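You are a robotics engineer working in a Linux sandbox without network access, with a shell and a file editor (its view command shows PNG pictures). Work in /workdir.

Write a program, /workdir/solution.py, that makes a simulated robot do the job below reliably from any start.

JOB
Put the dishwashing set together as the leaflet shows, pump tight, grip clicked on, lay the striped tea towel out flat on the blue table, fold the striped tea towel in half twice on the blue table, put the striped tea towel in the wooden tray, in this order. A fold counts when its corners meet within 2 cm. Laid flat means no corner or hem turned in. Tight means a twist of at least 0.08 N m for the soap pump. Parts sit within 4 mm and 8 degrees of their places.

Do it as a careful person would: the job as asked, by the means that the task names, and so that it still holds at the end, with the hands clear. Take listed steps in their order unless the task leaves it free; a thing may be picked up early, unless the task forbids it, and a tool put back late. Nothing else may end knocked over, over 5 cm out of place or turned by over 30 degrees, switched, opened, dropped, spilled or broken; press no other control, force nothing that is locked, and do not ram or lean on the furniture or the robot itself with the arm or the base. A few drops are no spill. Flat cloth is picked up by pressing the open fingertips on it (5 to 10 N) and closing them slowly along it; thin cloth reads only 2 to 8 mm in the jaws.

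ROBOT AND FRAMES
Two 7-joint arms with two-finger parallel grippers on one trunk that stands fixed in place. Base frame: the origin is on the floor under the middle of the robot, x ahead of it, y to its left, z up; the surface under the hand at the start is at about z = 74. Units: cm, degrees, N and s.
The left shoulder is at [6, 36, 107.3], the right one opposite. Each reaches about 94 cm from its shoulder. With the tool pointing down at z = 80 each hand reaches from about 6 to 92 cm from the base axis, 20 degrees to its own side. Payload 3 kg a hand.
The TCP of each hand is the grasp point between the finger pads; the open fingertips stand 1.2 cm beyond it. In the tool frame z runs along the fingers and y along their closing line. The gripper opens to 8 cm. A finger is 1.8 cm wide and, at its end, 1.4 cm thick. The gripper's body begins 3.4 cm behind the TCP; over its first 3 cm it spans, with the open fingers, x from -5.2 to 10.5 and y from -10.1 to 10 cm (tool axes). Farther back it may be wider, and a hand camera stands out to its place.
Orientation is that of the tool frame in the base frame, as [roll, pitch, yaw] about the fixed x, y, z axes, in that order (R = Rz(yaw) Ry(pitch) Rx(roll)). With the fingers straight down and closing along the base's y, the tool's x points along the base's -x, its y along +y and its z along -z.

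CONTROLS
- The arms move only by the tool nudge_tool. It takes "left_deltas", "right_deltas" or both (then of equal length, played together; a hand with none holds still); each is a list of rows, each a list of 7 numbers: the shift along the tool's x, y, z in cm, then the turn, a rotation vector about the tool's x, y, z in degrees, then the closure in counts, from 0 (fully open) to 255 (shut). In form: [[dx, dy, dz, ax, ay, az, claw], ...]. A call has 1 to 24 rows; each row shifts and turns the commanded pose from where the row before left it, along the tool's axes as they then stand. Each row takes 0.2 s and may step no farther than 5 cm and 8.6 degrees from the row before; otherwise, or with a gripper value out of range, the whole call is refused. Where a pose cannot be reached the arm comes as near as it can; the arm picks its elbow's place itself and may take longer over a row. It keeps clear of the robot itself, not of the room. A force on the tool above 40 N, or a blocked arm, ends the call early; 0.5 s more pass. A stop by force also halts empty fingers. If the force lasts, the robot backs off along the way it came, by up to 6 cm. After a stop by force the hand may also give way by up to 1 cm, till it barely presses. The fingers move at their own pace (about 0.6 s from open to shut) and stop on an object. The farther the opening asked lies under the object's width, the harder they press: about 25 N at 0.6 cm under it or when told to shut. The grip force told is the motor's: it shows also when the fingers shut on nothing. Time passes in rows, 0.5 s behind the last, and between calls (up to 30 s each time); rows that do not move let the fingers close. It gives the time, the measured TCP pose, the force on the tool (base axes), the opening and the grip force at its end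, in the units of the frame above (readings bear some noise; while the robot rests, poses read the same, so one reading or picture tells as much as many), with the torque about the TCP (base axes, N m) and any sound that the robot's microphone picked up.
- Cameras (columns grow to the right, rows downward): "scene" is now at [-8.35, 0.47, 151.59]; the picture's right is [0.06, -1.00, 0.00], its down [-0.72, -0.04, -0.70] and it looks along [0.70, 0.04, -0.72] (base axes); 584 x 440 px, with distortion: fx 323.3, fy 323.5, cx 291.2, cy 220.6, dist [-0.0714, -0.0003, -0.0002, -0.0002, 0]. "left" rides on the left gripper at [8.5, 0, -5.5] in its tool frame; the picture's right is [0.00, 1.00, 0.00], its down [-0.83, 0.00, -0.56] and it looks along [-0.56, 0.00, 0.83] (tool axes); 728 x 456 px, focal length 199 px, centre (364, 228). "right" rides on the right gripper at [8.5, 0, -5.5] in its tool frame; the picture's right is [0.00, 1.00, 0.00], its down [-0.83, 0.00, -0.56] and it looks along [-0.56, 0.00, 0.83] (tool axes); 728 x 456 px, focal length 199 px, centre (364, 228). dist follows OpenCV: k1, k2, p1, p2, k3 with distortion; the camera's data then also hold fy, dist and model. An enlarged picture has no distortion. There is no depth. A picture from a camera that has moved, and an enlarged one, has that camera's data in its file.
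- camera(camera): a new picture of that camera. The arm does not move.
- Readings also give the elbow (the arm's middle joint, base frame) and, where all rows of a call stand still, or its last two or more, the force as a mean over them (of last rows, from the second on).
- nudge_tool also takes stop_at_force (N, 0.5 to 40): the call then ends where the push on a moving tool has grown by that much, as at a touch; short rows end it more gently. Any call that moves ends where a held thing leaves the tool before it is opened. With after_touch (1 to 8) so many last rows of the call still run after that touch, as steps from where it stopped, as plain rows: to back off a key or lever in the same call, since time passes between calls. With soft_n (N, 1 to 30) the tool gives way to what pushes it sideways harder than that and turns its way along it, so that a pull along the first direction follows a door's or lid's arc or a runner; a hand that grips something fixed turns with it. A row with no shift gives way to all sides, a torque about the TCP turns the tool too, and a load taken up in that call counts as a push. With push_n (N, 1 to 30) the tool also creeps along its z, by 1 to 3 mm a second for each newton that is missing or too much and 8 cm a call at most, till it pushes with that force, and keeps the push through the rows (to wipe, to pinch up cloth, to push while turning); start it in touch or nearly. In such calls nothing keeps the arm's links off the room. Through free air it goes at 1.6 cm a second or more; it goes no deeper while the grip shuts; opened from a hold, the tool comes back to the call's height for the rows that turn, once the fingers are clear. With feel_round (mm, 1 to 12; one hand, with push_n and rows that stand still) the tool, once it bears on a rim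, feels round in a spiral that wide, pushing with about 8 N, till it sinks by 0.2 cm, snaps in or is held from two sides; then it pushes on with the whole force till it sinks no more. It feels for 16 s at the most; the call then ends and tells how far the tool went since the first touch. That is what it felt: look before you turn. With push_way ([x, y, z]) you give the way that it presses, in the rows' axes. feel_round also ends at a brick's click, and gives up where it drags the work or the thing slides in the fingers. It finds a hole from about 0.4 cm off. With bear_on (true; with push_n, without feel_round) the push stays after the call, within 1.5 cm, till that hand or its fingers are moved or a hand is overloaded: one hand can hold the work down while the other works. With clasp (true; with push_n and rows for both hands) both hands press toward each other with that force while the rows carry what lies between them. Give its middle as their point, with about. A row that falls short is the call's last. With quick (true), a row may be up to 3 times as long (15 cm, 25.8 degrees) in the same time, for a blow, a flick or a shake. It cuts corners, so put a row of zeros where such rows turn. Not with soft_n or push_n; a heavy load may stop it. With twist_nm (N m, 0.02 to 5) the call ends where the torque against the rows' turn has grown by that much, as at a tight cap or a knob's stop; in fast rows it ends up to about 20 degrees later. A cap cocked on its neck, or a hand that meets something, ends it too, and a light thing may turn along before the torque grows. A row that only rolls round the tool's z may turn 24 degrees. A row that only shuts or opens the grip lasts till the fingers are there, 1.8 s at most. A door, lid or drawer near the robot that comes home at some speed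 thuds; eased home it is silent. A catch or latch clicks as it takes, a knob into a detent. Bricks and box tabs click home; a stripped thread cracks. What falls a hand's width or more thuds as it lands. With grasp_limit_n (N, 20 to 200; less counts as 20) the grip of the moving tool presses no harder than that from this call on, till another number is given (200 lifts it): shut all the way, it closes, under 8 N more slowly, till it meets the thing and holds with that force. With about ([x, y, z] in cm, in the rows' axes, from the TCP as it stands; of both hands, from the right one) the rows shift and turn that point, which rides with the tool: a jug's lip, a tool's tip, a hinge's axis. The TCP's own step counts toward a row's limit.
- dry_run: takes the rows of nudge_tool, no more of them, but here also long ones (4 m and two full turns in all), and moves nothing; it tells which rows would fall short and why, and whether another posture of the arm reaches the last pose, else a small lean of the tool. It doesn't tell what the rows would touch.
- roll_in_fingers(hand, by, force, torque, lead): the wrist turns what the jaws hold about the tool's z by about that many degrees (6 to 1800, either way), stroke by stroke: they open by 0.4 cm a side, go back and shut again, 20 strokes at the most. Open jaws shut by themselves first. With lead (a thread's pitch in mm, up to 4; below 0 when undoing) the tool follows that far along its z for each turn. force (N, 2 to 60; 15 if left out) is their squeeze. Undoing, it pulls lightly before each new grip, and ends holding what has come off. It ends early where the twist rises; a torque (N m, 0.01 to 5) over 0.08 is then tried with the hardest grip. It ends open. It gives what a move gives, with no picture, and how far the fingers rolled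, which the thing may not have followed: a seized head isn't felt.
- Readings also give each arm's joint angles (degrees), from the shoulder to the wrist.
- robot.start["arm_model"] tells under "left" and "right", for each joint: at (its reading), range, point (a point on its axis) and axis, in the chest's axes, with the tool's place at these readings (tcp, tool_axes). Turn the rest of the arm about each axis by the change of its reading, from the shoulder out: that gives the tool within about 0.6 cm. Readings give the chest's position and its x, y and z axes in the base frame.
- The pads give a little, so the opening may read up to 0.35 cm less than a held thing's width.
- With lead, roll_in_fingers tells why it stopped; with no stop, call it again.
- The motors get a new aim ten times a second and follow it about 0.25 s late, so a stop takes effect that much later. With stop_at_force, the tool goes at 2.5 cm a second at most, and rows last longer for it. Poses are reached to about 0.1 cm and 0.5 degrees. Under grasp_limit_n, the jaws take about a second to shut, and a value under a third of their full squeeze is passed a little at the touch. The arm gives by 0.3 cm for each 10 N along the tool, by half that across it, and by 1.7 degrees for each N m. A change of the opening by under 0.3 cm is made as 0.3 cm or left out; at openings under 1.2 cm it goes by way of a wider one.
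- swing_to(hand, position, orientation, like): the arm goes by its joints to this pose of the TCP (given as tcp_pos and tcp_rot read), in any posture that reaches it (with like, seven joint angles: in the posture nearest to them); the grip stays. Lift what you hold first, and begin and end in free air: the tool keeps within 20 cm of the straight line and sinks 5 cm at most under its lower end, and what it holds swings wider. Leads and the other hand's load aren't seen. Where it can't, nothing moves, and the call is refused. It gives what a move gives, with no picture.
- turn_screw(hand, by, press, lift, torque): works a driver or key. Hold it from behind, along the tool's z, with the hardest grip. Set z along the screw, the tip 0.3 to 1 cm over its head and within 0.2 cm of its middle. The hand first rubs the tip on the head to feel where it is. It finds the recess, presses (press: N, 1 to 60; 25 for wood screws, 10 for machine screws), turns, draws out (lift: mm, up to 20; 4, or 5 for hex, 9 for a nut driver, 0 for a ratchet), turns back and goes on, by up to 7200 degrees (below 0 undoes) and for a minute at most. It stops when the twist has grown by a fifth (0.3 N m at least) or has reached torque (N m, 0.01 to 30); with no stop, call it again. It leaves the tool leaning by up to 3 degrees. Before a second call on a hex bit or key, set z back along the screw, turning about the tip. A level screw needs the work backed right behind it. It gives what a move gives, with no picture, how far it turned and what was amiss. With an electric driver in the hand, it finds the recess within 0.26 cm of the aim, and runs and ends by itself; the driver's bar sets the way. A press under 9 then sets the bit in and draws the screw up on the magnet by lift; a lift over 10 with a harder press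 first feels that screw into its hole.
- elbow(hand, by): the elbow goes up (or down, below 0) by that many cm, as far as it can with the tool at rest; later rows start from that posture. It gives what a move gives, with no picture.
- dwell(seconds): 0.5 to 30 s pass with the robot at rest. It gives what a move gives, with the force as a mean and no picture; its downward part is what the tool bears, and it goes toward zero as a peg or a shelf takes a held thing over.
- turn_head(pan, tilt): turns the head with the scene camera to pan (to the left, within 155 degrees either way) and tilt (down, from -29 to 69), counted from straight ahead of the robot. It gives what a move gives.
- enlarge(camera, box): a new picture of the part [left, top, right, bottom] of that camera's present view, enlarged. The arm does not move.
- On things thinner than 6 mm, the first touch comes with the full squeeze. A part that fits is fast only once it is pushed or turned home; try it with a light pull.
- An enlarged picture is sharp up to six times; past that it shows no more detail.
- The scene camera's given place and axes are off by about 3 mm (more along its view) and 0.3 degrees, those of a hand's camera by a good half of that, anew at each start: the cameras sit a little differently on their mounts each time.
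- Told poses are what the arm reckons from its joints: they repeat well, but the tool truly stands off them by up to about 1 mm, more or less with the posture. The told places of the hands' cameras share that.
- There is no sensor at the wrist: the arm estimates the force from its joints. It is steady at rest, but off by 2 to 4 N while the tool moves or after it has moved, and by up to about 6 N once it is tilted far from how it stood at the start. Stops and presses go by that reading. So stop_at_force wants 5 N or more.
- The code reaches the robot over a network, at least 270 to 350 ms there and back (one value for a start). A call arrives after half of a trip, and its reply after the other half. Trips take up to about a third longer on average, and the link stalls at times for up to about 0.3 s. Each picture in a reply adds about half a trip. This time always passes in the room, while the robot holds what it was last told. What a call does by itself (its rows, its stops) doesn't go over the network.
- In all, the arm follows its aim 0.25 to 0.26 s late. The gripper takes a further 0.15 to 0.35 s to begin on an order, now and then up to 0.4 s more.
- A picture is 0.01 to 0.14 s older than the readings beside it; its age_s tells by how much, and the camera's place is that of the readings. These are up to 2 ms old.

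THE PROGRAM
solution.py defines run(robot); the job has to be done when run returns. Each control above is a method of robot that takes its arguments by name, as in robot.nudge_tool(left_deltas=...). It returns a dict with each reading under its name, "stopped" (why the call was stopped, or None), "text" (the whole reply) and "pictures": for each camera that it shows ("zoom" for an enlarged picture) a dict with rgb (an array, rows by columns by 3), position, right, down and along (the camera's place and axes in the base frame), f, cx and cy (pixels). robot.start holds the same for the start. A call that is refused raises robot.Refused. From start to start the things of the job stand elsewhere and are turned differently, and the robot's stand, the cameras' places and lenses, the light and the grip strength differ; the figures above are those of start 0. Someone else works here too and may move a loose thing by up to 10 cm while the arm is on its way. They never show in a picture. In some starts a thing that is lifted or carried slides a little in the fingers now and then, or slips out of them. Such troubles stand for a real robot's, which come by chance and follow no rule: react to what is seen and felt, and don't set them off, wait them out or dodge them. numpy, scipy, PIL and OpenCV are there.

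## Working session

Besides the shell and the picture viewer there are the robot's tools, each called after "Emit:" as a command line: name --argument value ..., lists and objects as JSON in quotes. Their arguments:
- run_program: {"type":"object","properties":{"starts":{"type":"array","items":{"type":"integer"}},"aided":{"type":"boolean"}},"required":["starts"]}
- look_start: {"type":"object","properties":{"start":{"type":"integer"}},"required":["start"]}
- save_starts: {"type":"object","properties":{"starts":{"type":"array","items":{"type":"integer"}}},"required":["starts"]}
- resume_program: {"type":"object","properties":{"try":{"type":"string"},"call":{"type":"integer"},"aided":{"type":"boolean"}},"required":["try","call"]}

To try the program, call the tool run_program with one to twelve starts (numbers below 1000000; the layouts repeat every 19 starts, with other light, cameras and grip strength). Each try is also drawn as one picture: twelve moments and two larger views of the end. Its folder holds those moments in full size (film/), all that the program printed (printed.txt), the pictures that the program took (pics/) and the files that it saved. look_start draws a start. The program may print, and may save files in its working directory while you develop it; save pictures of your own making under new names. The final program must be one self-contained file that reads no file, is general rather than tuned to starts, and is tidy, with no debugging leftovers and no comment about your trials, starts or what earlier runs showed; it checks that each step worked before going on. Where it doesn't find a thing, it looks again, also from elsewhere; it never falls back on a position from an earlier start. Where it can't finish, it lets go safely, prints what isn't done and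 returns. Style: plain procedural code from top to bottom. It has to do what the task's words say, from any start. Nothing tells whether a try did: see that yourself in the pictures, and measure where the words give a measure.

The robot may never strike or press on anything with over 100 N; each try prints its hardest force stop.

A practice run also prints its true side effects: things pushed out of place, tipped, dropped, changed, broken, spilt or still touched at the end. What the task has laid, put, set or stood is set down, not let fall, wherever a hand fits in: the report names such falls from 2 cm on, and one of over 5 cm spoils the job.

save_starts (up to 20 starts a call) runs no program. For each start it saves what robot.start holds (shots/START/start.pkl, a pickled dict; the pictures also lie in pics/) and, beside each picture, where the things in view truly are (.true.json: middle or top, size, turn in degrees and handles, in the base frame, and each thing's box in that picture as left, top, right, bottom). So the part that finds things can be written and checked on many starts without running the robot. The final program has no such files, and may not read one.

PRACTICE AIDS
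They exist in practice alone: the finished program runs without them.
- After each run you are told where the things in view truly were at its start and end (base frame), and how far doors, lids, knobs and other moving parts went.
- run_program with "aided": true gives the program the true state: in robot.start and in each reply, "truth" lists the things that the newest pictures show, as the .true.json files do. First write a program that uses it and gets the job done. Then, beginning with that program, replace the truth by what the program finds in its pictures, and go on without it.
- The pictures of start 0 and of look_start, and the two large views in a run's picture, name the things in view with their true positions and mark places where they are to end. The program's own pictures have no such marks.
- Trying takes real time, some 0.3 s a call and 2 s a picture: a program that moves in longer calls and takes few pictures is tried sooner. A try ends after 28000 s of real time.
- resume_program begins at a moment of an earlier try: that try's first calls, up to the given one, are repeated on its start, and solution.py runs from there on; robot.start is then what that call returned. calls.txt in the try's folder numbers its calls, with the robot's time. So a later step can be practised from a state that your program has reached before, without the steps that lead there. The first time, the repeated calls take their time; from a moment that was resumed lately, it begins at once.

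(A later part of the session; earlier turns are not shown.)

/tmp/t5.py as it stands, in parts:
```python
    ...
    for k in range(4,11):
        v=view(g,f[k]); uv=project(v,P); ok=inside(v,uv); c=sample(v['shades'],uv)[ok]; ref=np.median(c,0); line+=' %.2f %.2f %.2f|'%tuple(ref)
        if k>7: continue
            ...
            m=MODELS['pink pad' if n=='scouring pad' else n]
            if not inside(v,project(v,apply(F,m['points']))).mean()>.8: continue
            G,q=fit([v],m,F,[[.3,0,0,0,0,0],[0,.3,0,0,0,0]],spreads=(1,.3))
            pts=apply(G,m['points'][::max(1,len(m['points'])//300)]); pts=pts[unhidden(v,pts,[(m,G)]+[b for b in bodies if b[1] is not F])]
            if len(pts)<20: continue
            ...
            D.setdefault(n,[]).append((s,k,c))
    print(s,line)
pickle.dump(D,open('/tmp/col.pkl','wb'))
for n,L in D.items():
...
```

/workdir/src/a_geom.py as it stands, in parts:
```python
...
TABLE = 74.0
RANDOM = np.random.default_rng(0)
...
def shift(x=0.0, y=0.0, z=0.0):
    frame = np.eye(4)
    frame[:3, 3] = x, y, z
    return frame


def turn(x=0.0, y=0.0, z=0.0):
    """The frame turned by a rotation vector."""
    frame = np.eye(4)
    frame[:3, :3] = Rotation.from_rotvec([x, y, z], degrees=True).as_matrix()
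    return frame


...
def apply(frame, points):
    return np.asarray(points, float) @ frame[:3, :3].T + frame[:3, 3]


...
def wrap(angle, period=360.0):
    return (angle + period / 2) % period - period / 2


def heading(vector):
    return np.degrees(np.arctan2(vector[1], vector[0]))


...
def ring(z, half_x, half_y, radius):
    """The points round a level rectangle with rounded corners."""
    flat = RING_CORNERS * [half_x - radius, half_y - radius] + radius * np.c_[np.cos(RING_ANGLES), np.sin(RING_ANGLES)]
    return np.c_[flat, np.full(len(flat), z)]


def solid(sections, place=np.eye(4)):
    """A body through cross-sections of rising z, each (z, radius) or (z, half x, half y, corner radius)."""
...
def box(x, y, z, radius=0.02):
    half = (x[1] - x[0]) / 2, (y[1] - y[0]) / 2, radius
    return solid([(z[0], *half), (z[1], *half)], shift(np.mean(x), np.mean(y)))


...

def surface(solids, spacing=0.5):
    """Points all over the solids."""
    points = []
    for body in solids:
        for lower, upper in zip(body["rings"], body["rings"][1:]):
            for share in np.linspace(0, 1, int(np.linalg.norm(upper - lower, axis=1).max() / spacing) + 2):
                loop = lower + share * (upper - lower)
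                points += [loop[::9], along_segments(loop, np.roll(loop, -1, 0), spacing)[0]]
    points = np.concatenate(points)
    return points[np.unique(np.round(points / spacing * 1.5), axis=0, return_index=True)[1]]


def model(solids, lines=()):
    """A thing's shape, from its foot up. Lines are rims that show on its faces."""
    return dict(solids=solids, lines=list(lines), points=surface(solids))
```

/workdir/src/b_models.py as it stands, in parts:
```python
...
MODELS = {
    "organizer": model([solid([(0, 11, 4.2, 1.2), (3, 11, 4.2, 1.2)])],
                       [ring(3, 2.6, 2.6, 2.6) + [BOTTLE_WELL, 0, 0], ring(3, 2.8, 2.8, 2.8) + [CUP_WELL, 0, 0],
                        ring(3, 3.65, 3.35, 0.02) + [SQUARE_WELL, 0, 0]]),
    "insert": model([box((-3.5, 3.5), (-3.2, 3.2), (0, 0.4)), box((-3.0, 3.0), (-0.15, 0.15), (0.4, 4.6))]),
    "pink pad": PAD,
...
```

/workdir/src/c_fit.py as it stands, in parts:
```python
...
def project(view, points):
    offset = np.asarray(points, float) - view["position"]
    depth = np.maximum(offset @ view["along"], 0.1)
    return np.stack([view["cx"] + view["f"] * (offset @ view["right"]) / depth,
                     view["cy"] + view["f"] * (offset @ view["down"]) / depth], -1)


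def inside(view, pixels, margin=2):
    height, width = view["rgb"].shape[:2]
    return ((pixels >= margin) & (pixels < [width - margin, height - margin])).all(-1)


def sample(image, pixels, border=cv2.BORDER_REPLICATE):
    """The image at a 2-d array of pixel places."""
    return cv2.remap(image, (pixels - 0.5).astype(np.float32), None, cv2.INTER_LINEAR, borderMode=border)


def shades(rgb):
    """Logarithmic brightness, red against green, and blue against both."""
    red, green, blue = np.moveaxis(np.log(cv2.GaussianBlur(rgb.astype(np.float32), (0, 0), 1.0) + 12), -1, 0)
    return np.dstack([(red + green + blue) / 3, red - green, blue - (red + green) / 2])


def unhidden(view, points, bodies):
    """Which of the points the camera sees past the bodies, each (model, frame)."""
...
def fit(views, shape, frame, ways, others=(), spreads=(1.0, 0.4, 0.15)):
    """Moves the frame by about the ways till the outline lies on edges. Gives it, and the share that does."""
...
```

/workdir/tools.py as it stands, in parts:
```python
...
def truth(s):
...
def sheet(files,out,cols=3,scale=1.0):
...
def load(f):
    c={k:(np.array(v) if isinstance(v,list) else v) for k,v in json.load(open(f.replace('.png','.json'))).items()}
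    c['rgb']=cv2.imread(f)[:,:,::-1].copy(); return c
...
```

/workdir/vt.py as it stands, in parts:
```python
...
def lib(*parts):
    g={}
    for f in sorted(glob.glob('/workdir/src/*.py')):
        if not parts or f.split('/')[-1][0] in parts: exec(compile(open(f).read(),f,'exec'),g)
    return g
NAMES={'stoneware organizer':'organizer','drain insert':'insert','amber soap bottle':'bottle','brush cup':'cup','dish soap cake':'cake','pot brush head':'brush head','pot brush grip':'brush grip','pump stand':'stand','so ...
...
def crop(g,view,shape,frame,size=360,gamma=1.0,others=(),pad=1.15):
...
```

View /workdir/v.png

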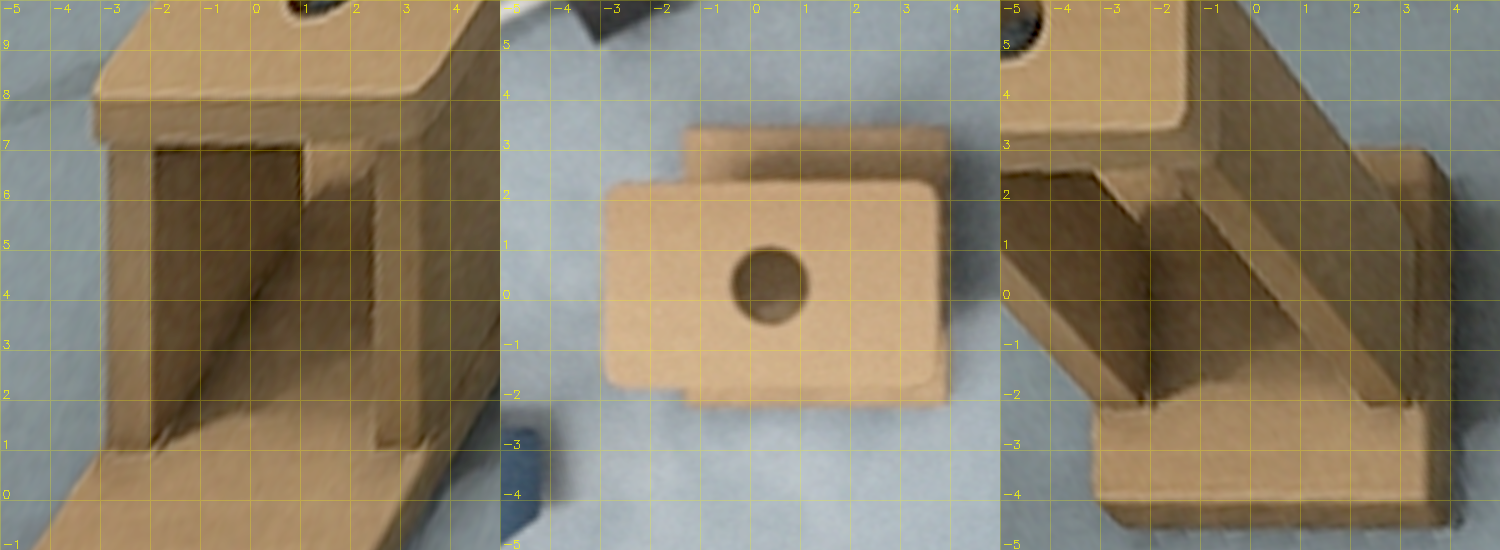

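```bash
cd /workdir && python - <<'EOF'
s=open('src/b_models.py').read()
i=s.index('    "stand"')
s=s[:i]+'''    "stand": model([box((-3.4, 3.4), (-3.6, 3.6), (0, 0.8), 0.4), box((-3.4, 3.4), (-2.1, 2.1), (7.6, 8.5), 0.4),
                    box((-3.1, -2.2), (-1.8, 1.8), (0.8, 7.6)), box((2.2, 3.1), (-1.8, 1.8), (0.8, 7.6))],
                   [ring(8.5, 0.8, 0.8, 0.8)]),
    "tray": model([solid([(0, 14.5, 11, 1.2), (2.2, 14.5, 11, 1.2)])], spacing=1.0),
    "leaflet": model([solid([(0, 0.15, 21, 0.02), (29.7, 0.15, 21, 0.02)], turn(y=27))], spacing=1.0),
}

# The mean and the spread of each thing's shades, counted from the table's.
COLOURS = {
    "table": ((0.0, 0.0, 0.0), (0.3, 0.025, 0.03)),
    "organizer": ((-0.25, -0.025, -0.08), (0.3, 0.03, 0.03)),
    "insert": ((-0.1, 0.11, -0.11), (0.7, 0.035, 0.04)),
    "pink pad": ((-0.25, 0.51, -0.2), (0.4, 0.11, 0.06)),
    "blue pad": ((-0.45, -0.3, 0.38), (0.4, 0.12, 0.11)),
    "bottle": ((-0.9, 0.43, -0.45), (0.4, 0.16, 0.25)),
    "pump": ((-1.15, 0.09, -0.09), (0.35, 0.06, 0.07)),
    "cup": ((-0.05, 0.125, -0.16), (0.35, 0.035, 0.045)),
    "cake": ((0.1, 0.06, -0.4), (0.35, 0.04, 0.07)),
    "brush head": ((-0.3, 0.29, -0.53), (0.35, 0.08, 0.1)),
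    "brush grip": ((-0.7, 0.33, -0.37), (0.3, 0.08, 0.1)),
    "stand": ((-0.35, 0.32, -0.55), (0.45, 0.07, 0.09)),
    "tray": ((-0.7, 0.38, -0.45), (0.3, 0.08, 0.1)),
    "leaflet": ((0.3, 0.14, -0.17), (0.3, 0.04, 0.05)),
}

# The ways in which each thing stands or lies, and after how many degrees it looks the same again (0: it is round).
UPRIGHT = np.eye(4)
RESTS = {
    "organizer": [(UPRIGHT, 360)], "insert": [(UPRIGHT, 180)], "pink pad": [(UPRIGHT, 180)], "blue pad": [(UPRIGHT, 180)],
    "bottle": [(UPRIGHT, 0)], "cup": [(UPRIGHT, 0)], "cake": [(UPRIGHT, 0)], "brush head": [(UPRIGHT, 0)],
    "brush grip": [(UPRIGHT, 0)], "stand": [(UPRIGHT, 180)], "tray": [(UPRIGHT, 180)], "leaflet": [(UPRIGHT, 360)],
    "pump": [(turn(y=102.3) @ turn(z=roll), 360) for roll in (-13.5, 193.5)],
}


'''
open('src/b_models.py','w').write(s)
s=open('src/a_geom.py').read()
s=s.replace('def surface(solids, spacing=0.5):','def surface(solids, spacing):').replace('def model(solids, lines=()):','def model(solids, lines=(), spacing=0.5):').replace('points=surface(solids))','points=surface(solids, spacing))')
open('src/a_geom.py','w').write(s)
EOF
cat > src/c_gfind.py <<'EOF'
# ---------------------------------------------------------------- finding things in pictures

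def floor_grid(xs, ys, step):
    return np.stack(np.meshgrid(np.arange(*xs, step), np.arange(*ys, step), [TABLE], indexing="ij"), -1)[:, :, 0]


def as_view(picture, blockers=()):
    """A picture with its shades, counted from the table's."""
    view = {key: np.asarray(picture[key], float) for key in ("position", "right", "down", "along", "f", "cx", "cy")}
    view.update(rgb=picture["rgb"], blockers=list(blockers))
    tones = shades(picture["rgb"])
    flat = tones[::4, ::4].reshape(-1, 3)
    blueness = flat[:, 2] - flat[:, 1]
    bluish = flat[(blueness > 0.08) & (blueness < 0.5) & (flat[:, 2] > 0.01) & (flat[:, 0] > 4.1)]
    if len(bluish) > 50:
        flat = bluish[np.abs(bluish[:, 2] - np.percentile(bluish[:, 2], 70)) < 0.025]
    view["shades"] = tones - np.median(flat, axis=0)
    return view


def likeness(view, name):
    """For each pixel, from 0 to 1: how much it has the thing's colour rather than the table's."""
    own, table = (np.exp(-0.5 * (((view["shades"] - mean) / spread) ** 2).sum(-1))
                  for mean, spread in (COLOURS[name], COLOURS["table"]))
    return (own / (own + table + 0.03)).astype(np.float32)


def silhouette(view, bodies):
    mask = np.zeros(view["rgb"].shape[:2], np.uint8)
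    for shape, frame in bodies:
        for body in shape["solids"]:
            pixels = project(view, apply(frame, body["rings"].reshape(-1, 3)))
            cv2.fillConvexPoly(mask, cv2.convexHull(np.clip(pixels, -2e4, 2e4).astype(np.int32)), 1)
    return mask > 0


def coloured_points(name):
    points = MODELS[name]["points"]
    return points[points[:, 2] >= 0] if name == "pump" else points


def colour_share(views, name, frame, others):
    """How much of what shows of the thing has its colour."""
    points = apply(frame, RANDOM.choice(coloured_points(name), 300))
    points += 0.12 * (points.mean(0) - points)
    values = [sample(likeness(view, name), project(view, points)[None])[0][unhidden(view, points, others + view["blockers"])]
              for view in views]
    values = np.concatenate(values)
    return values.sum() / max(len(values), 100)


def on_table(name, rotation):
    """The thing turned so, lying on the table at the base frame's origin."""
    points = apply(rotation, MODELS[name]["points"])
    return shift(z=TABLE - points[:, 2].min()) @ rotation


def table_ways(period):
    return [[0.6, 0, 0, 0, 0, 0], [0, 0.6, 0, 0, 0, 0], [0, 0, 0, 0, 0, 7]][:3 if period else 2]


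def likely_places(views, name, rest, period, area, others):
    """The few places in the area where the thing's colour shows best."""
    size = np.ptp(MODELS[name]["points"], axis=0).max()
    grid = floor_grid(*area, np.clip(size / 10, 0.7, 2.0)).reshape(-1, 3) * [1, 1, 0]
    points = RANDOM.choice(coloured_points(name), 40)
    maps = [np.minimum(likeness(view, name), np.where(silhouette(view, others + view["blockers"]), 0.3, 1)).astype(np.float32)
            for view in views]
    frames = [turn(z=yaw) @ on_table(name, rest) for yaw in np.arange(0, period or 1, 15)]
    scores = np.zeros((len(frames), len(grid)))
    for scored, frame in zip(scores, frames):
        shown = np.zeros(len(grid))
        for view, chances in zip(views, maps):
            pixels = project(view, grid[:, None] + apply(frame, points))
            scored += sample(chances, pixels, cv2.BORDER_CONSTANT).mean(1)
            shown += inside(view, pixels, 0).mean(1)
        scored /= np.maximum(shown, 0.8) + 0.1
    places, floor = [], max(0.2, 0.6 * scores.max())
    yaws = np.arange(len(frames)) * 15
    while scores.max() > floor and len(places) < (8 if period else 4):
        which, where = np.unravel_index(scores.argmax(), scores.shape)
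        places.append(shift(*grid[where]) @ frames[which])
        scores[np.ix_(np.abs(wrap(yaws - yaws[which], period or 360)) < 25, np.linalg.norm(grid - grid[where], axis=1) < 2.5)] = 0
    return places


def judge(views, name, frame, ways, others, spreads=(1.0, 0.4, 0.15)):
    """Fits the thing from a guess. Gives how well edges and colour agree (0 to 1), and its frame."""
    frame, quality = fit(views, MODELS[name], frame, ways, others, spreads)
    return quality * colour_share(views, name, frame, others), frame


def search(views, name, area, others):
    """The best match for the thing in the area, ((x from, to), (y from, to)), as judge gives it."""
    matches = [(*judge(views, name, place, table_ways(period), others, (1.2, 0.5)), period)
               for rest, period in RESTS[name] for place in likely_places(views, name, rest, period, area, others)]
    matches = [judge(views, name, frame, table_ways(period), others)
               for _, frame, period in sorted(matches, key=lambda match: -match[0])[:3]]
    return max(matches, key=lambda match: match[0], default=(0.0, None))


def table_area(view):
    """Where the blue table's top is: (front, back), (right, left)."""
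    grid = floor_grid((10, 130), (-110, 120), 0.5)
    blue = sample(likeness(view, "table") + 0.5, project(view, grid), cv2.BORDER_CONSTANT) > 0.75
    cover = ndimage.uniform_filter(blue.astype(float), (116, 236), mode="constant")
    x, y, _ = grid[np.unravel_index(cover.argmax(), cover.shape)]
    return (x - 29, x + 29), (y - 59, y + 59)


EOF
cat > /tmp/t7.py <<'EOF'
import sys; sys.path.insert(0,'/workdir')
from vt import *
g=lib('a','b','c'); globals().update(g)
ims=[]
for s in map(int,sys.argv[1:]):
    f=sorted(glob.glob(f'/workdir/runs/008_start{s}/pics/*.png')); tt=tools.truth(s)
    tb=[t for t in tt if t['name']=='blue table'][0]['top']; xf=tb[0]-28.9; yl=tb[1]+59
    sc=tools.load(f[3]); K=np.array([[sc['f'],0,sc['cx']],[0,sc['fy'],sc['cy']],[0,0,1]]); sc['rgb']=cv2.undistort(sc['rgb'],K,sc['dist']); sc=as_view(sc)
    ta=table_area(sc); line=f'{s} table {ta[0][0]-xf:.1f} {ta[1][1]-yl:.1f}'
    vs=[as_view(tools.load(f[k])) for k in (4,5,6,7)]
    found={}; t0=time.time()
    for n in ('leaflet','tray','organizer','stand','pink pad','blue pad','bottle','cake','brush head','brush grip','cup','insert','pump'):
        others=[(MODELS[k],F) for k,F in found.items()]
        big=n in('leaflet','tray')
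        q,F=search([sc] if big else vs,n,ta if big else ((xf,xf+42),(yl-85,yl)),others)
        if F is None: line+=f' | {n} NONE'; continue
        found[n]=F
        c=apply(F,{'pump':[0,.9,-1],'leaflet':[9.65,0,0]}.get(n,[0,0,0]))
        cand=[t for t in tt if NAMES.get(t['name'],t['name'])==n or (t['name']=='scouring pad' and 'pad' in n) or (t['name']=='wooden tray' and n=='tray')]
        cand=[t for t in cand if 'centre' in t]
        t=min(cand,key=lambda t:np.linalg.norm(c[:2]-t['centre'][:2])); e=np.linalg.norm(c[:2]-t['centre'][:2])
        per=RESTS[n][0][1]; ey=wrap(heading(F[:,0])-t['yaw']-(90 if big else 0),per) if per and n!='pump' else 0
        line+=f' | {n.split()[-1][:5]} {q:.2f}'+(f' ERR {e:.1f} {ey:.0f}' if e>(2 if big else .8) or abs(ey)>4 else '')
    print(line,round(time.time()-t0),flush=True)
EOF
(python /tmp/t7.py 1 2 3 4 5 > /tmp/o1 2>&1 &  python /tmp/t7.py 9 14 15 17 18 > /tmp/o2 2>&1; wait); cat /tmp/o1 /tmp/o2
```

```text
1 table -2.0 0.5 | leafl 0.47 ERR 15.4 -2 | tray 0.66 | organ 0.10 ERR 1.1 0 | stand 0.57 | pad 0.63 | pad 0.55 | bottl 0.43 | cake 0.53 | head 0.48 | grip 0.43 | cup 0.50 | inser 0.44 ERR 0.9 -0 | pump 0.37 ERR 1.3 0 22
2 table -1.5 0.5 | leafl 0.50 ERR 23.2 157 | tray 0.68 | organ 0.13 | stand 0.63 | pad 0.62 | pad 0.60 | bottl 0.55 | cake 0.56 | head 0.51 | grip 0.48 | cup 0.42 ERR 12.0 0 | inser 0.35 ERR 29.3 38 | pump 0.41 22
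Traceback (most recent call last):
  File "/tmp/t7.py", line 21, in <module>
    t=min(cand,key=lambda t:np.linalg.norm(c[:2]-t['centre'][:2])); e=np.linalg.norm(c[:2]-t['centre'][:2])
ValueError: min() iterable argument is empty
Traceback (most recent call last):
  File "/tmp/t7.py", line 21, in <module>
    t=min(cand,key=lambda t:np.linalg.norm(c[:2]-t['centre'][:2])); e=np.linalg.norm(c[:2]-t['centre'][:2])
ValueError: min() iterable argument is empty
```

```bash
cd /workdir && sed -i "s/^        t=min(cand/        if not cand: line+=f' | {n} {q:.2f} ?'; continue\n        t=min(cand/" /tmp/t7.py && cat > /tmp/t8.py <<'EOF'
import sys; sys.path.insert(0,'/workdir')
from vt import *
g=lib('a','b','c'); globals().update(g)
ims=[]
for s,k in ((2,4),(2,6),(2,7),(4,6)):
    f=sorted(glob.glob(f'/workdir/runs/008_start{s}/pics/*.png'))
    v=as_view(tools.load(f[k]))
    ims+=[v['rgb'][:,:,::-1],np.clip(128+v['shades'][...,[2,0,1]]*[500,0,500],0,255).astype(np.uint8),(255*np.dstack([likeness(v,n) for n in ('cup','organizer','insert')])).astype(np.uint8)]
tools.sheet(ims,'/workdir/v.png',3,.7)
EOF
rm -f v.png; python /tmp/t8.py
```

```text
(no output)
```

View /workdir/v.png

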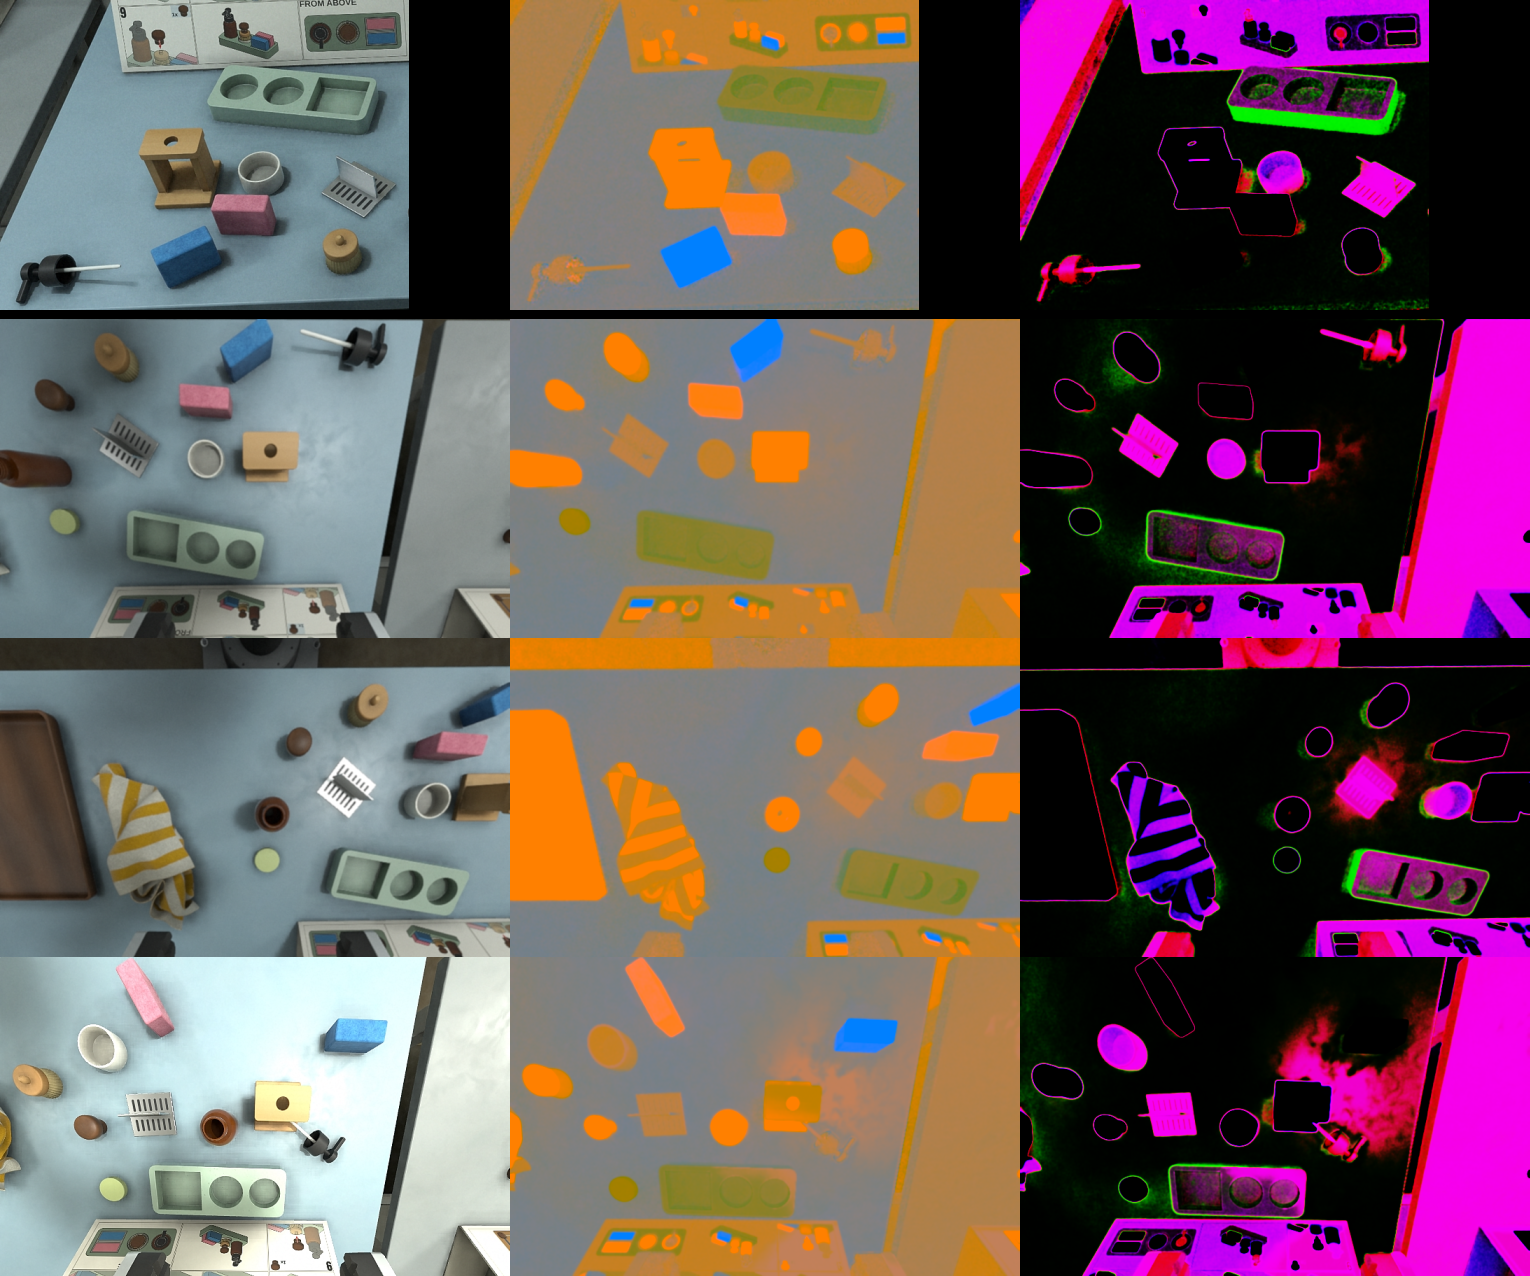

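```bash
cd /workdir && cat > /tmp/t9.py <<'EOF'
import sys; sys.path.insert(0,'/workdir')
from vt import *
g=lib('a','b','c'); globals().update(g)
m=MODELS['organizer']; P=m['points']; print(np.unique(P[:,2].round(1),return_counts=True))
f=sorted(glob.glob(f'/workdir/runs/008_start2/pics/*.png')); v=as_view(tools.load(f[6]))
t=[t for t in tools.truth(2) if 'organ' in t['name']][0]; F=shift(*t['centre'][:2],74)@turn(z=t['yaw'])
pts=apply(F,P); s=unhidden(v,pts,[(m,F)]); print(np.unique(P[s,2].round(1),return_counts=True))
c=sample(v['shades'],project(v,pts[s])[None])[0]; print(np.percentile(c,[5,25,50,75,95],axis=0).T.round(2))
print(np.percentile(sample(v['shades'],project(v,pts[s&(P[:,2]>2.9)])[None])[0],[5,25,50,75,95],axis=0).T.round(2))
flat=shades(v['rgb'])-v['shades']; print(flat[0,0])
EOF
python /tmp/t9.py
```

```text
(array([0. , 0.4, 0.9, 1.3, 1.7, 2.1, 2.6, 3. ]), array([1148,  118,  118,  118,  118,  118,  118, 1148]))
(array([0. , 0.4, 0.9, 1.3, 1.7, 2.1, 2.6, 3. ]), array([  44,   44,   44,   44,   44,   44,   45, 1148]))
[[-0.65 -0.37 -0.24 -0.12  0.16]
 [-0.02 -0.    0.02  0.02  0.03]
 [-0.18 -0.17 -0.16 -0.07 -0.  ]]
[[-0.68 -0.41 -0.25 -0.08  0.17]
 [-0.01  0.01  0.02  0.03  0.03]
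 [-0.18 -0.17 -0.17 -0.16 -0.07]]
[ 4.9458613  -0.14793348  0.11861825]
```

```bash
cd /workdir && python - <<'EOF'
from tools import *
print([[t['yaw'] for t in truth(s) if t['name']=='leaflet'] for s in range(19)])
print([[t['yaw'] for t in truth(s) if t['name']=='wooden tray'] for s in range(19)])
s=open('/tmp/t5.py').read()
s=s.replace("v=view(g,f[k]); uv=project(v,P); ok=inside(v,uv); c=sample(v['shades'],uv)[ok]; ref=np.median(c,0); line+=' %.2f %.2f %.2f|'%tuple(ref)","v=as_view(tools.load(f[k])); uv=project(v,P); ok=inside(v,uv); c=sample(v['shades'],uv)[ok]; ref=0")
s=s.replace("m['points'][::max(1,len(m['points'])//300)]","RANDOM.choice(m['points'],400)").replace("    print(s,line)\n","")
s=s.replace("    line=''","    things+=[('tray',shift(*t['centre'][:2],74)) for t in tt if t['name']=='wooden tray']+[('leaflet',shift(*t['centre'][:2],74)@turn(z=t['yaw']+90)@shift(-9.65)) for t in tt if t['name']=='leaflet']\n    line=''").replace(".mean()>.8",".mean()>(.15 if n in('tray','leaflet') else .8)")
open('/tmp/t5.py','w').write(s)
EOF
python /tmp/t5.py
```

```text
[[], [-89.0], [-89.0], [], [], [-90.0], [-88.0], [-91.0], [-85.0], [], [-89.0], [-90.0], [-90.0], [-88.0], [-93.0], [-90.0], [-90.0], [-90.0], []]
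[[-90.0], [-90.0], [-90.0], [-90.0], [-90.0], [], [-90.0], [-90.0], [-90.0], [], [-90.0], [-90.0], [], [-90.0], [-90.0], [-90.0], [-90.0], [-90.0], [-90.0]]
table       40 -0.82 -0.30 -0.05  0.06  0.20 | -0.02 -0.00  0.01  0.07  0.38 | -0.56 -0.16 -0.01  0.00  0.01 |
organizer   30 -0.78 -0.43 -0.17  0.08  0.22 | -0.04 -0.01  0.02  0.03  0.04 | -0.19 -0.17 -0.16 -0.15 -0.06 |
insert      31 -0.87 -0.52 -0.23  0.07  0.62 |  0.07  0.11  0.12  0.13  0.14 | -0.17 -0.14 -0.12 -0.10 -0.07 |
blue pad    23 -0.95 -0.76 -0.55 -0.23 -0.13 | -0.42 -0.37 -0.31 -0.21 -0.13 |  0.22  0.30  0.39  0.44  0.48 |
pink pad    25 -0.75 -0.54 -0.34  0.01  0.11 |  0.41  0.48  0.53  0.59  0.62 | -0.26 -0.23 -0.22 -0.19 -0.16 |
brush grip  31 -1.24 -0.96 -0.74 -0.60 -0.37 |  0.19  0.29  0.35  0.38  0.41 | -0.52 -0.47 -0.41 -0.31 -0.19 |
stand       21 -1.09 -0.77 -0.41 -0.04  0.11 |  0.24  0.32  0.34  0.36  0.39 | -0.67 -0.60 -0.56 -0.51 -0.41 |
leaflet     19 -0.95 -0.37 -0.00  0.24  0.35 |  0.02  0.12  0.14  0.15  0.31 | -0.33 -0.20 -0.19 -0.17 -0.10 |
bottle      26 -1.73 -1.07 -0.92 -0.74 -0.45 |  0.14  0.31  0.43  0.53  0.69 | -0.93 -0.63 -0.45 -0.28 -0.11 |
cup         28 -0.57 -0.34 -0.16 -0.02  0.18 |  0.08  0.12  0.14  0.15  0.16 | -0.21 -0.19 -0.17 -0.14 -0.10 |
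cake        30 -0.40 -0.05  0.16  0.22  0.28 |  0.05  0.07  0.08  0.08  0.09 | -0.44 -0.43 -0.42 -0.40 -0.33 |
brush head  29 -0.78 -0.58 -0.39 -0.12  0.03 |  0.18  0.23  0.33  0.36  0.38 | -0.63 -0.59 -0.55 -0.46 -0.39 |
tray        16 -1.09 -0.78 -0.66 -0.59 -0.49 |  0.28  0.33  0.37  0.41  0.44 | -0.57 -0.51 -0.44 -0.37 -0.30 |
```

```bash
cd /workdir && python - <<'EOF'
s=open('src/b_models.py').read()
i=s.index('# The mean and the spread')
s=s[:i].rstrip()[:-1]+'''    "table": model([box((-28.9, 28.9), (-59, 59), (-2.5, 0))], spacing=2.0),
}

# The mean and the spread of each thing's shades, counted from the table's.
COLOURS = {
    "table": ((-0.05, 0.0, 0.0), (0.3, 0.025, 0.03)),
    "organizer": ((-0.15, 0.015, -0.15), (0.4, 0.03, 0.05)),
    "insert": ((-0.15, 0.115, -0.12), (0.7, 0.03, 0.035)),
    "pink pad": ((-0.3, 0.52, -0.21), (0.4, 0.11, 0.06)),
    "blue pad": ((-0.5, -0.3, 0.38), (0.4, 0.12, 0.11)),
    "bottle": ((-0.95, 0.43, -0.45), (0.4, 0.16, 0.25)),
    "pump": ((-1.2, 0.09, -0.09), (0.35, 0.06, 0.07)),
    "cup": ((-0.1, 0.135, -0.17), (0.35, 0.035, 0.04)),
    "cake": ((0.05, 0.07, -0.41), (0.35, 0.04, 0.07)),
    "brush head": ((-0.35, 0.3, -0.54), (0.35, 0.08, 0.1)),
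    "brush grip": ((-0.75, 0.33, -0.38), (0.3, 0.08, 0.1)),
    "stand": ((-0.4, 0.33, -0.55), (0.45, 0.07, 0.09)),
    "tray": ((-0.7, 0.37, -0.44), (0.3, 0.07, 0.09)),
    "leaflet": ((0.15, 0.14, -0.18), (0.35, 0.04, 0.05)),
}

# The ways in which each thing stands or lies: a rotation, and the headings that look different.
UPRIGHT = np.eye(4)
ROUND, HALF_TURN, FULL_TURN = [0], range(0, 180, 15), range(0, 360, 15)
RESTS = {
    "organizer": [(UPRIGHT, FULL_TURN)],
    "insert": [(UPRIGHT, HALF_TURN)],
    "pink pad": [(UPRIGHT, HALF_TURN)],
    "blue pad": [(UPRIGHT, HALF_TURN)],
    "bottle": [(UPRIGHT, ROUND)],
    "pump": [(turn(y=102.3) @ turn(z=roll), FULL_TURN) for roll in (-13.5, 193.5)],
    "cup": [(UPRIGHT, ROUND)],
    "cake": [(UPRIGHT, ROUND)],
    "brush head": [(UPRIGHT, ROUND)],
    "brush grip": [(UPRIGHT, ROUND)],
    "stand": [(UPRIGHT, HALF_TURN)],
    "tray": [(UPRIGHT, HALF_TURN)],
    "leaflet": [(UPRIGHT, (-8, 0, 8))],
}


'''
open('src/b_models.py','w').write(s)
s=open('src/c_gfind.py').read()
i=s.index('def likeness'); 
s=s[:i].replace('blockers=list(blockers))','blockers=list(blockers), likeness={})')+'''def likeness(view, name):
    """For each pixel, from 0 to 1: how much it has the thing's colour rather than the table's."""
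    if name not in view["likeness"]:
        own, table = (np.exp(-0.5 * (((view["shades"] - mean) / spread) ** 2).sum(-1))
                      for mean, spread in (COLOURS[name], COLOURS["table"]))
        view["likeness"][name] = (own / (own + table + 0.03)).astype(np.float32)
    return view["likeness"][name]


def silhouette(view, bodies):
    mask = np.zeros(view["rgb"].shape[:2], np.uint8)
    for shape, frame in bodies:
        for body in shape["solids"]:
            pixels = project(view, apply(frame, body["rings"].reshape(-1, 3)))
            cv2.fillConvexPoly(mask, cv2.convexHull(np.clip(pixels, -2e4, 2e4).astype(np.int32)), 1)
    return mask > 0


def coloured_points(name, count):
    """Points on the thing that have its colour: not the pump's tube, nor the leaflet's top against the wall."""
    points = MODELS[name]["points"]
    return RANDOM.choice(points[(points[:, 2] > -0.1) & (points[:, 2] < 12)], count)


def colour_share(views, name, frame, others):
    """How far the thing's colour fills its outline and ends there, from 0 to 1."""
    points = apply(frame, coloured_points(name, 300))
    points += 0.12 * (points.mean(0) - points)
    within, around = [], []
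    for view in views:
        chances, hiding = likeness(view, name), others + view["blockers"]
        within.append(sample(chances, project(view, points)[None])[0][unhidden(view, points, hiding)])
        scale = view["f"] / np.linalg.norm(points.mean(0) - view["position"])
        away = cv2.distanceTransform(1 - silhouette(view, [(MODELS[name], frame)]).astype(np.uint8), cv2.DIST_L2, 3) / scale
        around.append(chances[(away > 0.3) & (away < 1.0) & ~silhouette(view, hiding)])
    within, around = np.concatenate(within), np.concatenate(around)
    return within.sum() / max(len(within), 100) * (1 - 0.8 * around.sum() / max(len(around), 1))


def on_table(name, rotation):
    """The thing turned so, lying on the table at the base frame's origin."""
    points = apply(rotation, MODELS[name]["points"])
    return shift(z=TABLE - points[:, 2].min()) @ rotation


def table_ways(yaws):
    return [[0.6, 0, 0, 0, 0, 0], [0, 0.6, 0, 0, 0, 0], [0, 0, 0, 0, 0, 7]][:2 if yaws is ROUND else 3]


def likely_places(views, name, rest, yaws, area, others):
    """The few places in the area where the thing's colour shows best."""
    size = np.ptp(MODELS[name]["points"], axis=0).max()
    grid = floor_grid(*area, np.clip(size / 10, 0.7, 1.5)).reshape(-1, 3) * [1, 1, 0]
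    points = coloured_points(name, 20 + int(2 * size))
    maps = [np.minimum(likeness(view, name), np.where(silhouette(view, others + view["blockers"]), 0.3, 1)).astype(np.float32)
            for view in views]
    frames = [turn(z=yaw) @ on_table(name, rest) for yaw in yaws]
    scores = np.zeros((len(frames), len(grid)))
    for scored, frame in zip(scores, frames):
        shown = np.zeros(len(grid))
        for view, chances in zip(views, maps):
            pixels = project(view, grid[:, None] + apply(frame, points))
            scored += sample(chances, pixels, cv2.BORDER_CONSTANT).mean(1)
            shown += inside(view, pixels, 0).mean(1)
        scored /= np.maximum(shown, 0.8) + 0.1
    places, floor = [], max(0.2, 0.6 * scores.max())
    while scores.max() > floor and len(places) < 10:
        which, where = np.unravel_index(scores.argmax(), scores.shape)
        places.append(shift(*grid[where]) @ frames[which])
        alike = np.abs(wrap(np.subtract(yaws, yaws[which]))) < 25
        scores[np.ix_(alike, np.linalg.norm(grid - grid[where], axis=1) < max(2.5, size / 4))] = 0
    return places


def judge(views, name, frame, ways, others, spreads=(1.0, 0.4, 0.15)):
    """Fits the thing from a guess. Gives how well edges and colour agree (0 to 1), and its frame."""
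    frame, quality = fit(views, MODELS[name], frame, ways, others, spreads)
    return quality * colour_share(views, name, frame, others), frame


def search(views, name, area, others):
    """The best match for the thing in the area, ((x from, to), (y from, to)), as judge gives it."""
    matches = [(*judge(views, name, place, table_ways(yaws), others, (1.2, 0.5)), yaws)
               for rest, yaws in RESTS[name] for place in likely_places(views, name, rest, yaws, area, others)]
    matches = [judge(views, name, frame, table_ways(yaws), others)
               for _, frame, yaws in sorted(matches, key=lambda match: -match[0])[:3]]
    return max(matches, key=lambda match: match[0], default=(0.0, None))


def table_area(view):
    """Where the blue table's top is: (front, back), (right, left)."""
    grid = floor_grid((10, 130), (-110, 120), 0.5)
    blue = sample(likeness(view, "table"), project(view, grid), cv2.BORDER_CONSTANT) > 0.25
    cover = ndimage.uniform_filter(blue.astype(float), (120, 236), mode="constant")
    guess = shift(*grid[np.unravel_index(cover.argmax(), cover.shape)] + [1, 0, 0])
    x, y = fit([view], MODELS["table"], guess, table_ways(ROUND))[0][:2, 3]
    return (x - 28.9, x + 28.9), (y - 59, y + 59)


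'''
open('src/c_gfind.py','w').write(s)
s=open('/tmp/t7.py').read()
s=s.replace("per=RESTS[n][0][1]","per={1:0,12:180}.get(len(RESTS[n][0][1]),360)").replace("'cup','insert'","'insert','cup'").replace("ta if big else","((xf+25,xf+55),ta[1]) if n=='leaflet' else ta if big else")
open('/tmp/t7.py','w').write(s)
EOF
export OMP_NUM_THREADS=1 OPENBLAS_NUM_THREADS=1; (python /tmp/t7.py 1 2 3 4 5 > /tmp/o1 2>&1 &  python /tmp/t7.py 9 14 15 17 18 > /tmp/o2 2>&1; wait); cat /tmp/o1 /tmp/o2
```

```text
1 table -1.5 0.6 | leafl 0.21 ERR 4.2 -2 | tray 0.66 | organ 0.45 | stand 0.54 | pad 0.56 | pad 0.51 | bottl 0.39 | cake 0.52 | head 0.45 | grip 0.41 | inser 0.43 | cup 0.47 | pump 0.23 ERR 16.5 0 20
2 table -0.8 -0.5 | leafl 0.28 | tray 0.69 | organ 0.46 ERR 0.3 180 | stand 0.61 | pad 0.61 | pad 0.59 | bottl 0.53 | cake 0.59 | head 0.51 | grip 0.47 | inser 0.50 | cup 0.52 | pump 0.40 21
3 table -1.3 -0.3 | leaflet 0.27 ? | tray 0.68 | organ 0.57 | stand 0.53 | pad 0.60 | pad 0.55 | bottl 0.42 | cake 0.57 | head 0.51 | grip 0.48 | inser 0.55 | cup 0.52 | pump 0.21 ERR 13.1 0 21
4 table -1.0 -2.1 | leaflet 0.15 ? | tray 0.72 | organ 0.41 | stand 0.41 | pad 0.55 | pad 0.55 | bottl 0.42 | cake 0.40 | head 0.53 | grip 0.44 | inser 0.38 | cup 0.52 | pump 0.21 ERR 20.1 0 21
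5 table -0.8 -1.1 | leafl 0.16 ERR 8.3 -0 | tray 0.73 ? | organ 0.47 | stand 0.42 ERR 0.8 1 | pad 0.65 | pad 0.55 | bottl 0.43 ERR 0.8 0 | cake 0.72 | head 0.69 | grip 0.51 | inser 0.59 | cup 0.44 | pump 0.19 ERR 31.7 0 21
9 table -1.8 1.2 | leaflet 0.17 ? | tray 0.65 ? | organ 0.50 | stand 0.56 | pad 0.56 | pad 0.59 | bottl 0.41 | cake 0.57 | head 0.55 | grip 0.53 | inser 0.53 | cup 0.51 | pump 0.22 ERR 28.1 0 21
14 table 45.1 17.0 | leaflet NONE | tray NONE | organ 0.42 | stand 0.57 | pad 0.62 | pad 0.62 | bottl 0.46 | cake 0.60 | head 0.59 | grip 0.46 | inser 0.56 | cup 0.52 | pump 0.39 20
15 table -1.3 -1.3 | leafl 0.21 ERR 70.7 -0 | tray 0.69 | organ 0.46 | stand 0.55 | pad 0.58 | pad 0.49 | bottl 0.53 | cake 0.62 | head 0.52 | grip 0.46 | inser 0.43 ERR 0.7 90 | cup 0.48 | pump 0.24 ERR 23.5 0 21
17 table -0.9 -1.4 | leafl 0.25 ERR 2.6 -3 | tray 0.68 | organ 0.51 | stand 0.63 | pad 0.73 | pad 0.69 | bottl 0.52 | cake 0.76 | head 0.56 | grip 0.55 | inser 0.57 | cup 0.58 | pump 0.18 ERR 23.9 0 22
18 table -1.2 0.9 | leaflet 0.17 ? | tray 0.67 | organ 0.59 | stand 0.72 | pad 0.78 | pad 0.77 | bottl 0.55 | cake 0.62 | head 0.64 | grip 0.61 | inser 0.54 | cup 0.61 | pump 0.44 21
```

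```bash
cd /workdir && cat > /tmp/t10.py <<'EOF'
import sys; sys.path.insert(0,'/workdir')
from vt import *
g=lib('a','b','c'); globals().update(g)
ims=[]
for s,n in ((1,'pump'),(9,'pump'),(15,'pump'),(17,'pump'),(2,'organizer'),(15,'insert')):
    f=sorted(glob.glob(f'/workdir/runs/008_start{s}/pics/*.png')); tt=tools.truth(s)
    vs=[as_view(tools.load(f[k])) for k in (4,5,6,7)]
    others=[(MODELS[NAMES[t['name']]],shift(*t['centre'][:2],74)@turn(z=t['yaw'])) for t in tt if t['name'] in NAMES and NAMES[t['name']] not in(n,'pump')]
    t=[t for t in tt if NAMES.get(t['name'])==n][0]; c=t['centre']
    area=((c[0]-9,c[0]+9),(c[1]-9,c[1]+9)); R=[]
    for rest,yaws in RESTS[n]:
        for p in likely_places(vs,n,rest,yaws,area,others):
            F,q=fit(vs,MODELS[n],p,table_ways(yaws),others,(1.2,.5)); F2,q2=fit(vs,MODELS[n],F,table_ways(yaws),others); R.append((q2*colour_share(vs,n,F2,others),q,q2,F2))
    R.sort(key=lambda r:-r[0]); print(s,n,c,t['yaw'],[(round(r[0],2),round(r[1],2),round(r[2],2),r[3][:2,3].round(1).tolist(),round(heading(r[3][:,2 if n=='pump' else 0]))) for r in R[:4]])
    F=R[0][3] if R else shift(*c)
    for v in (vs[0],vs[2]):
        ims.append(crop(g,v,MODELS[n],F,250,.6,others,1.5)); w=dict(v); w['rgb']=np.dstack([(255*likeness(v,n)).astype(np.uint8)]*3); ims.append(crop(g,w,MODELS[n],F,250,1,others,1.5))
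tools.sheet(ims,'/workdir/v.png',8)
EOF
rm -f v.png; python /tmp/t10.py | sed 's/np.float64//g; s/np.float32//g'
```

```text
1 pump [63.9, 43.1, 76.2] -26.0 [((0.42), (0.57), (0.56), [63.5, 41.3], -70), ((0.31), (0.49), (0.49), [64.1, 36.8], 86), ((0.31), (0.5), (0.51), [65.3, 36.9], 116), ((0.29), (0.5), (0.49), [64.2, 36.8], 85)]
9 pump [61.6, 11.7, 76.2] 125.0 [((0.48), (0.64), (0.65), [62.7, 12.5], 82), ((0.47), (0.63), (0.65), [62.7, 12.6], 82), ((0.42), (0.59), (0.6), [62.7, 12.6], 82), ((0.28), (0.56), (0.56), [61.6, 13.7], 52)]
15 pump [56.8, 46.8, 76.2] 25.0 [((0.49), (0.63), (0.63), [57.6, 45.4], -14), ((0.4), (0.55), (0.55), [57.6, 45.4], -14), ((0.36), (0.54), (0.54), [57.4, 45.0], 5), ((0.31), (0.47), (0.46), [57.5, 46.3], -41)]
17 pump [47.3, 40.7, 76.3] 126.0 [((0.5), (0.67), (0.66), [47.8, 42.1], 112), ((0.43), (0.59), (0.63), [47.8, 42.1], 113), ((0.41), (0.62), (0.63), [47.8, 42.1], 112), ((0.29), (0.47), (0.47), [44.4, 45.2], -40)]
2 organizer [71.3, 22.2, 75.5] -100.0 [((0.48), (0.55), (0.55), [71.6, 22.7], 80), ((0.41), (0.55), (0.54), [71.0, 20.0], -100), ((0.36), (0.51), (0.52), [72.0, 25.3], -100), ((0.26), (0.4), (0.42), [71.5, 22.5], 66)]
15 insert [43.7, 37.1, 76.3] 177.0 [((0.42), (0.54), (0.54), [43.0, 37.0], 87), ((0.42), (0.53), (0.53), [43.0, 37.0], 87), ((0.4), (0.5), (0.51), [42.9, 37.0], -2), ((0.39), (0.52), (0.51), [42.9, 37.0], 178)]
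```

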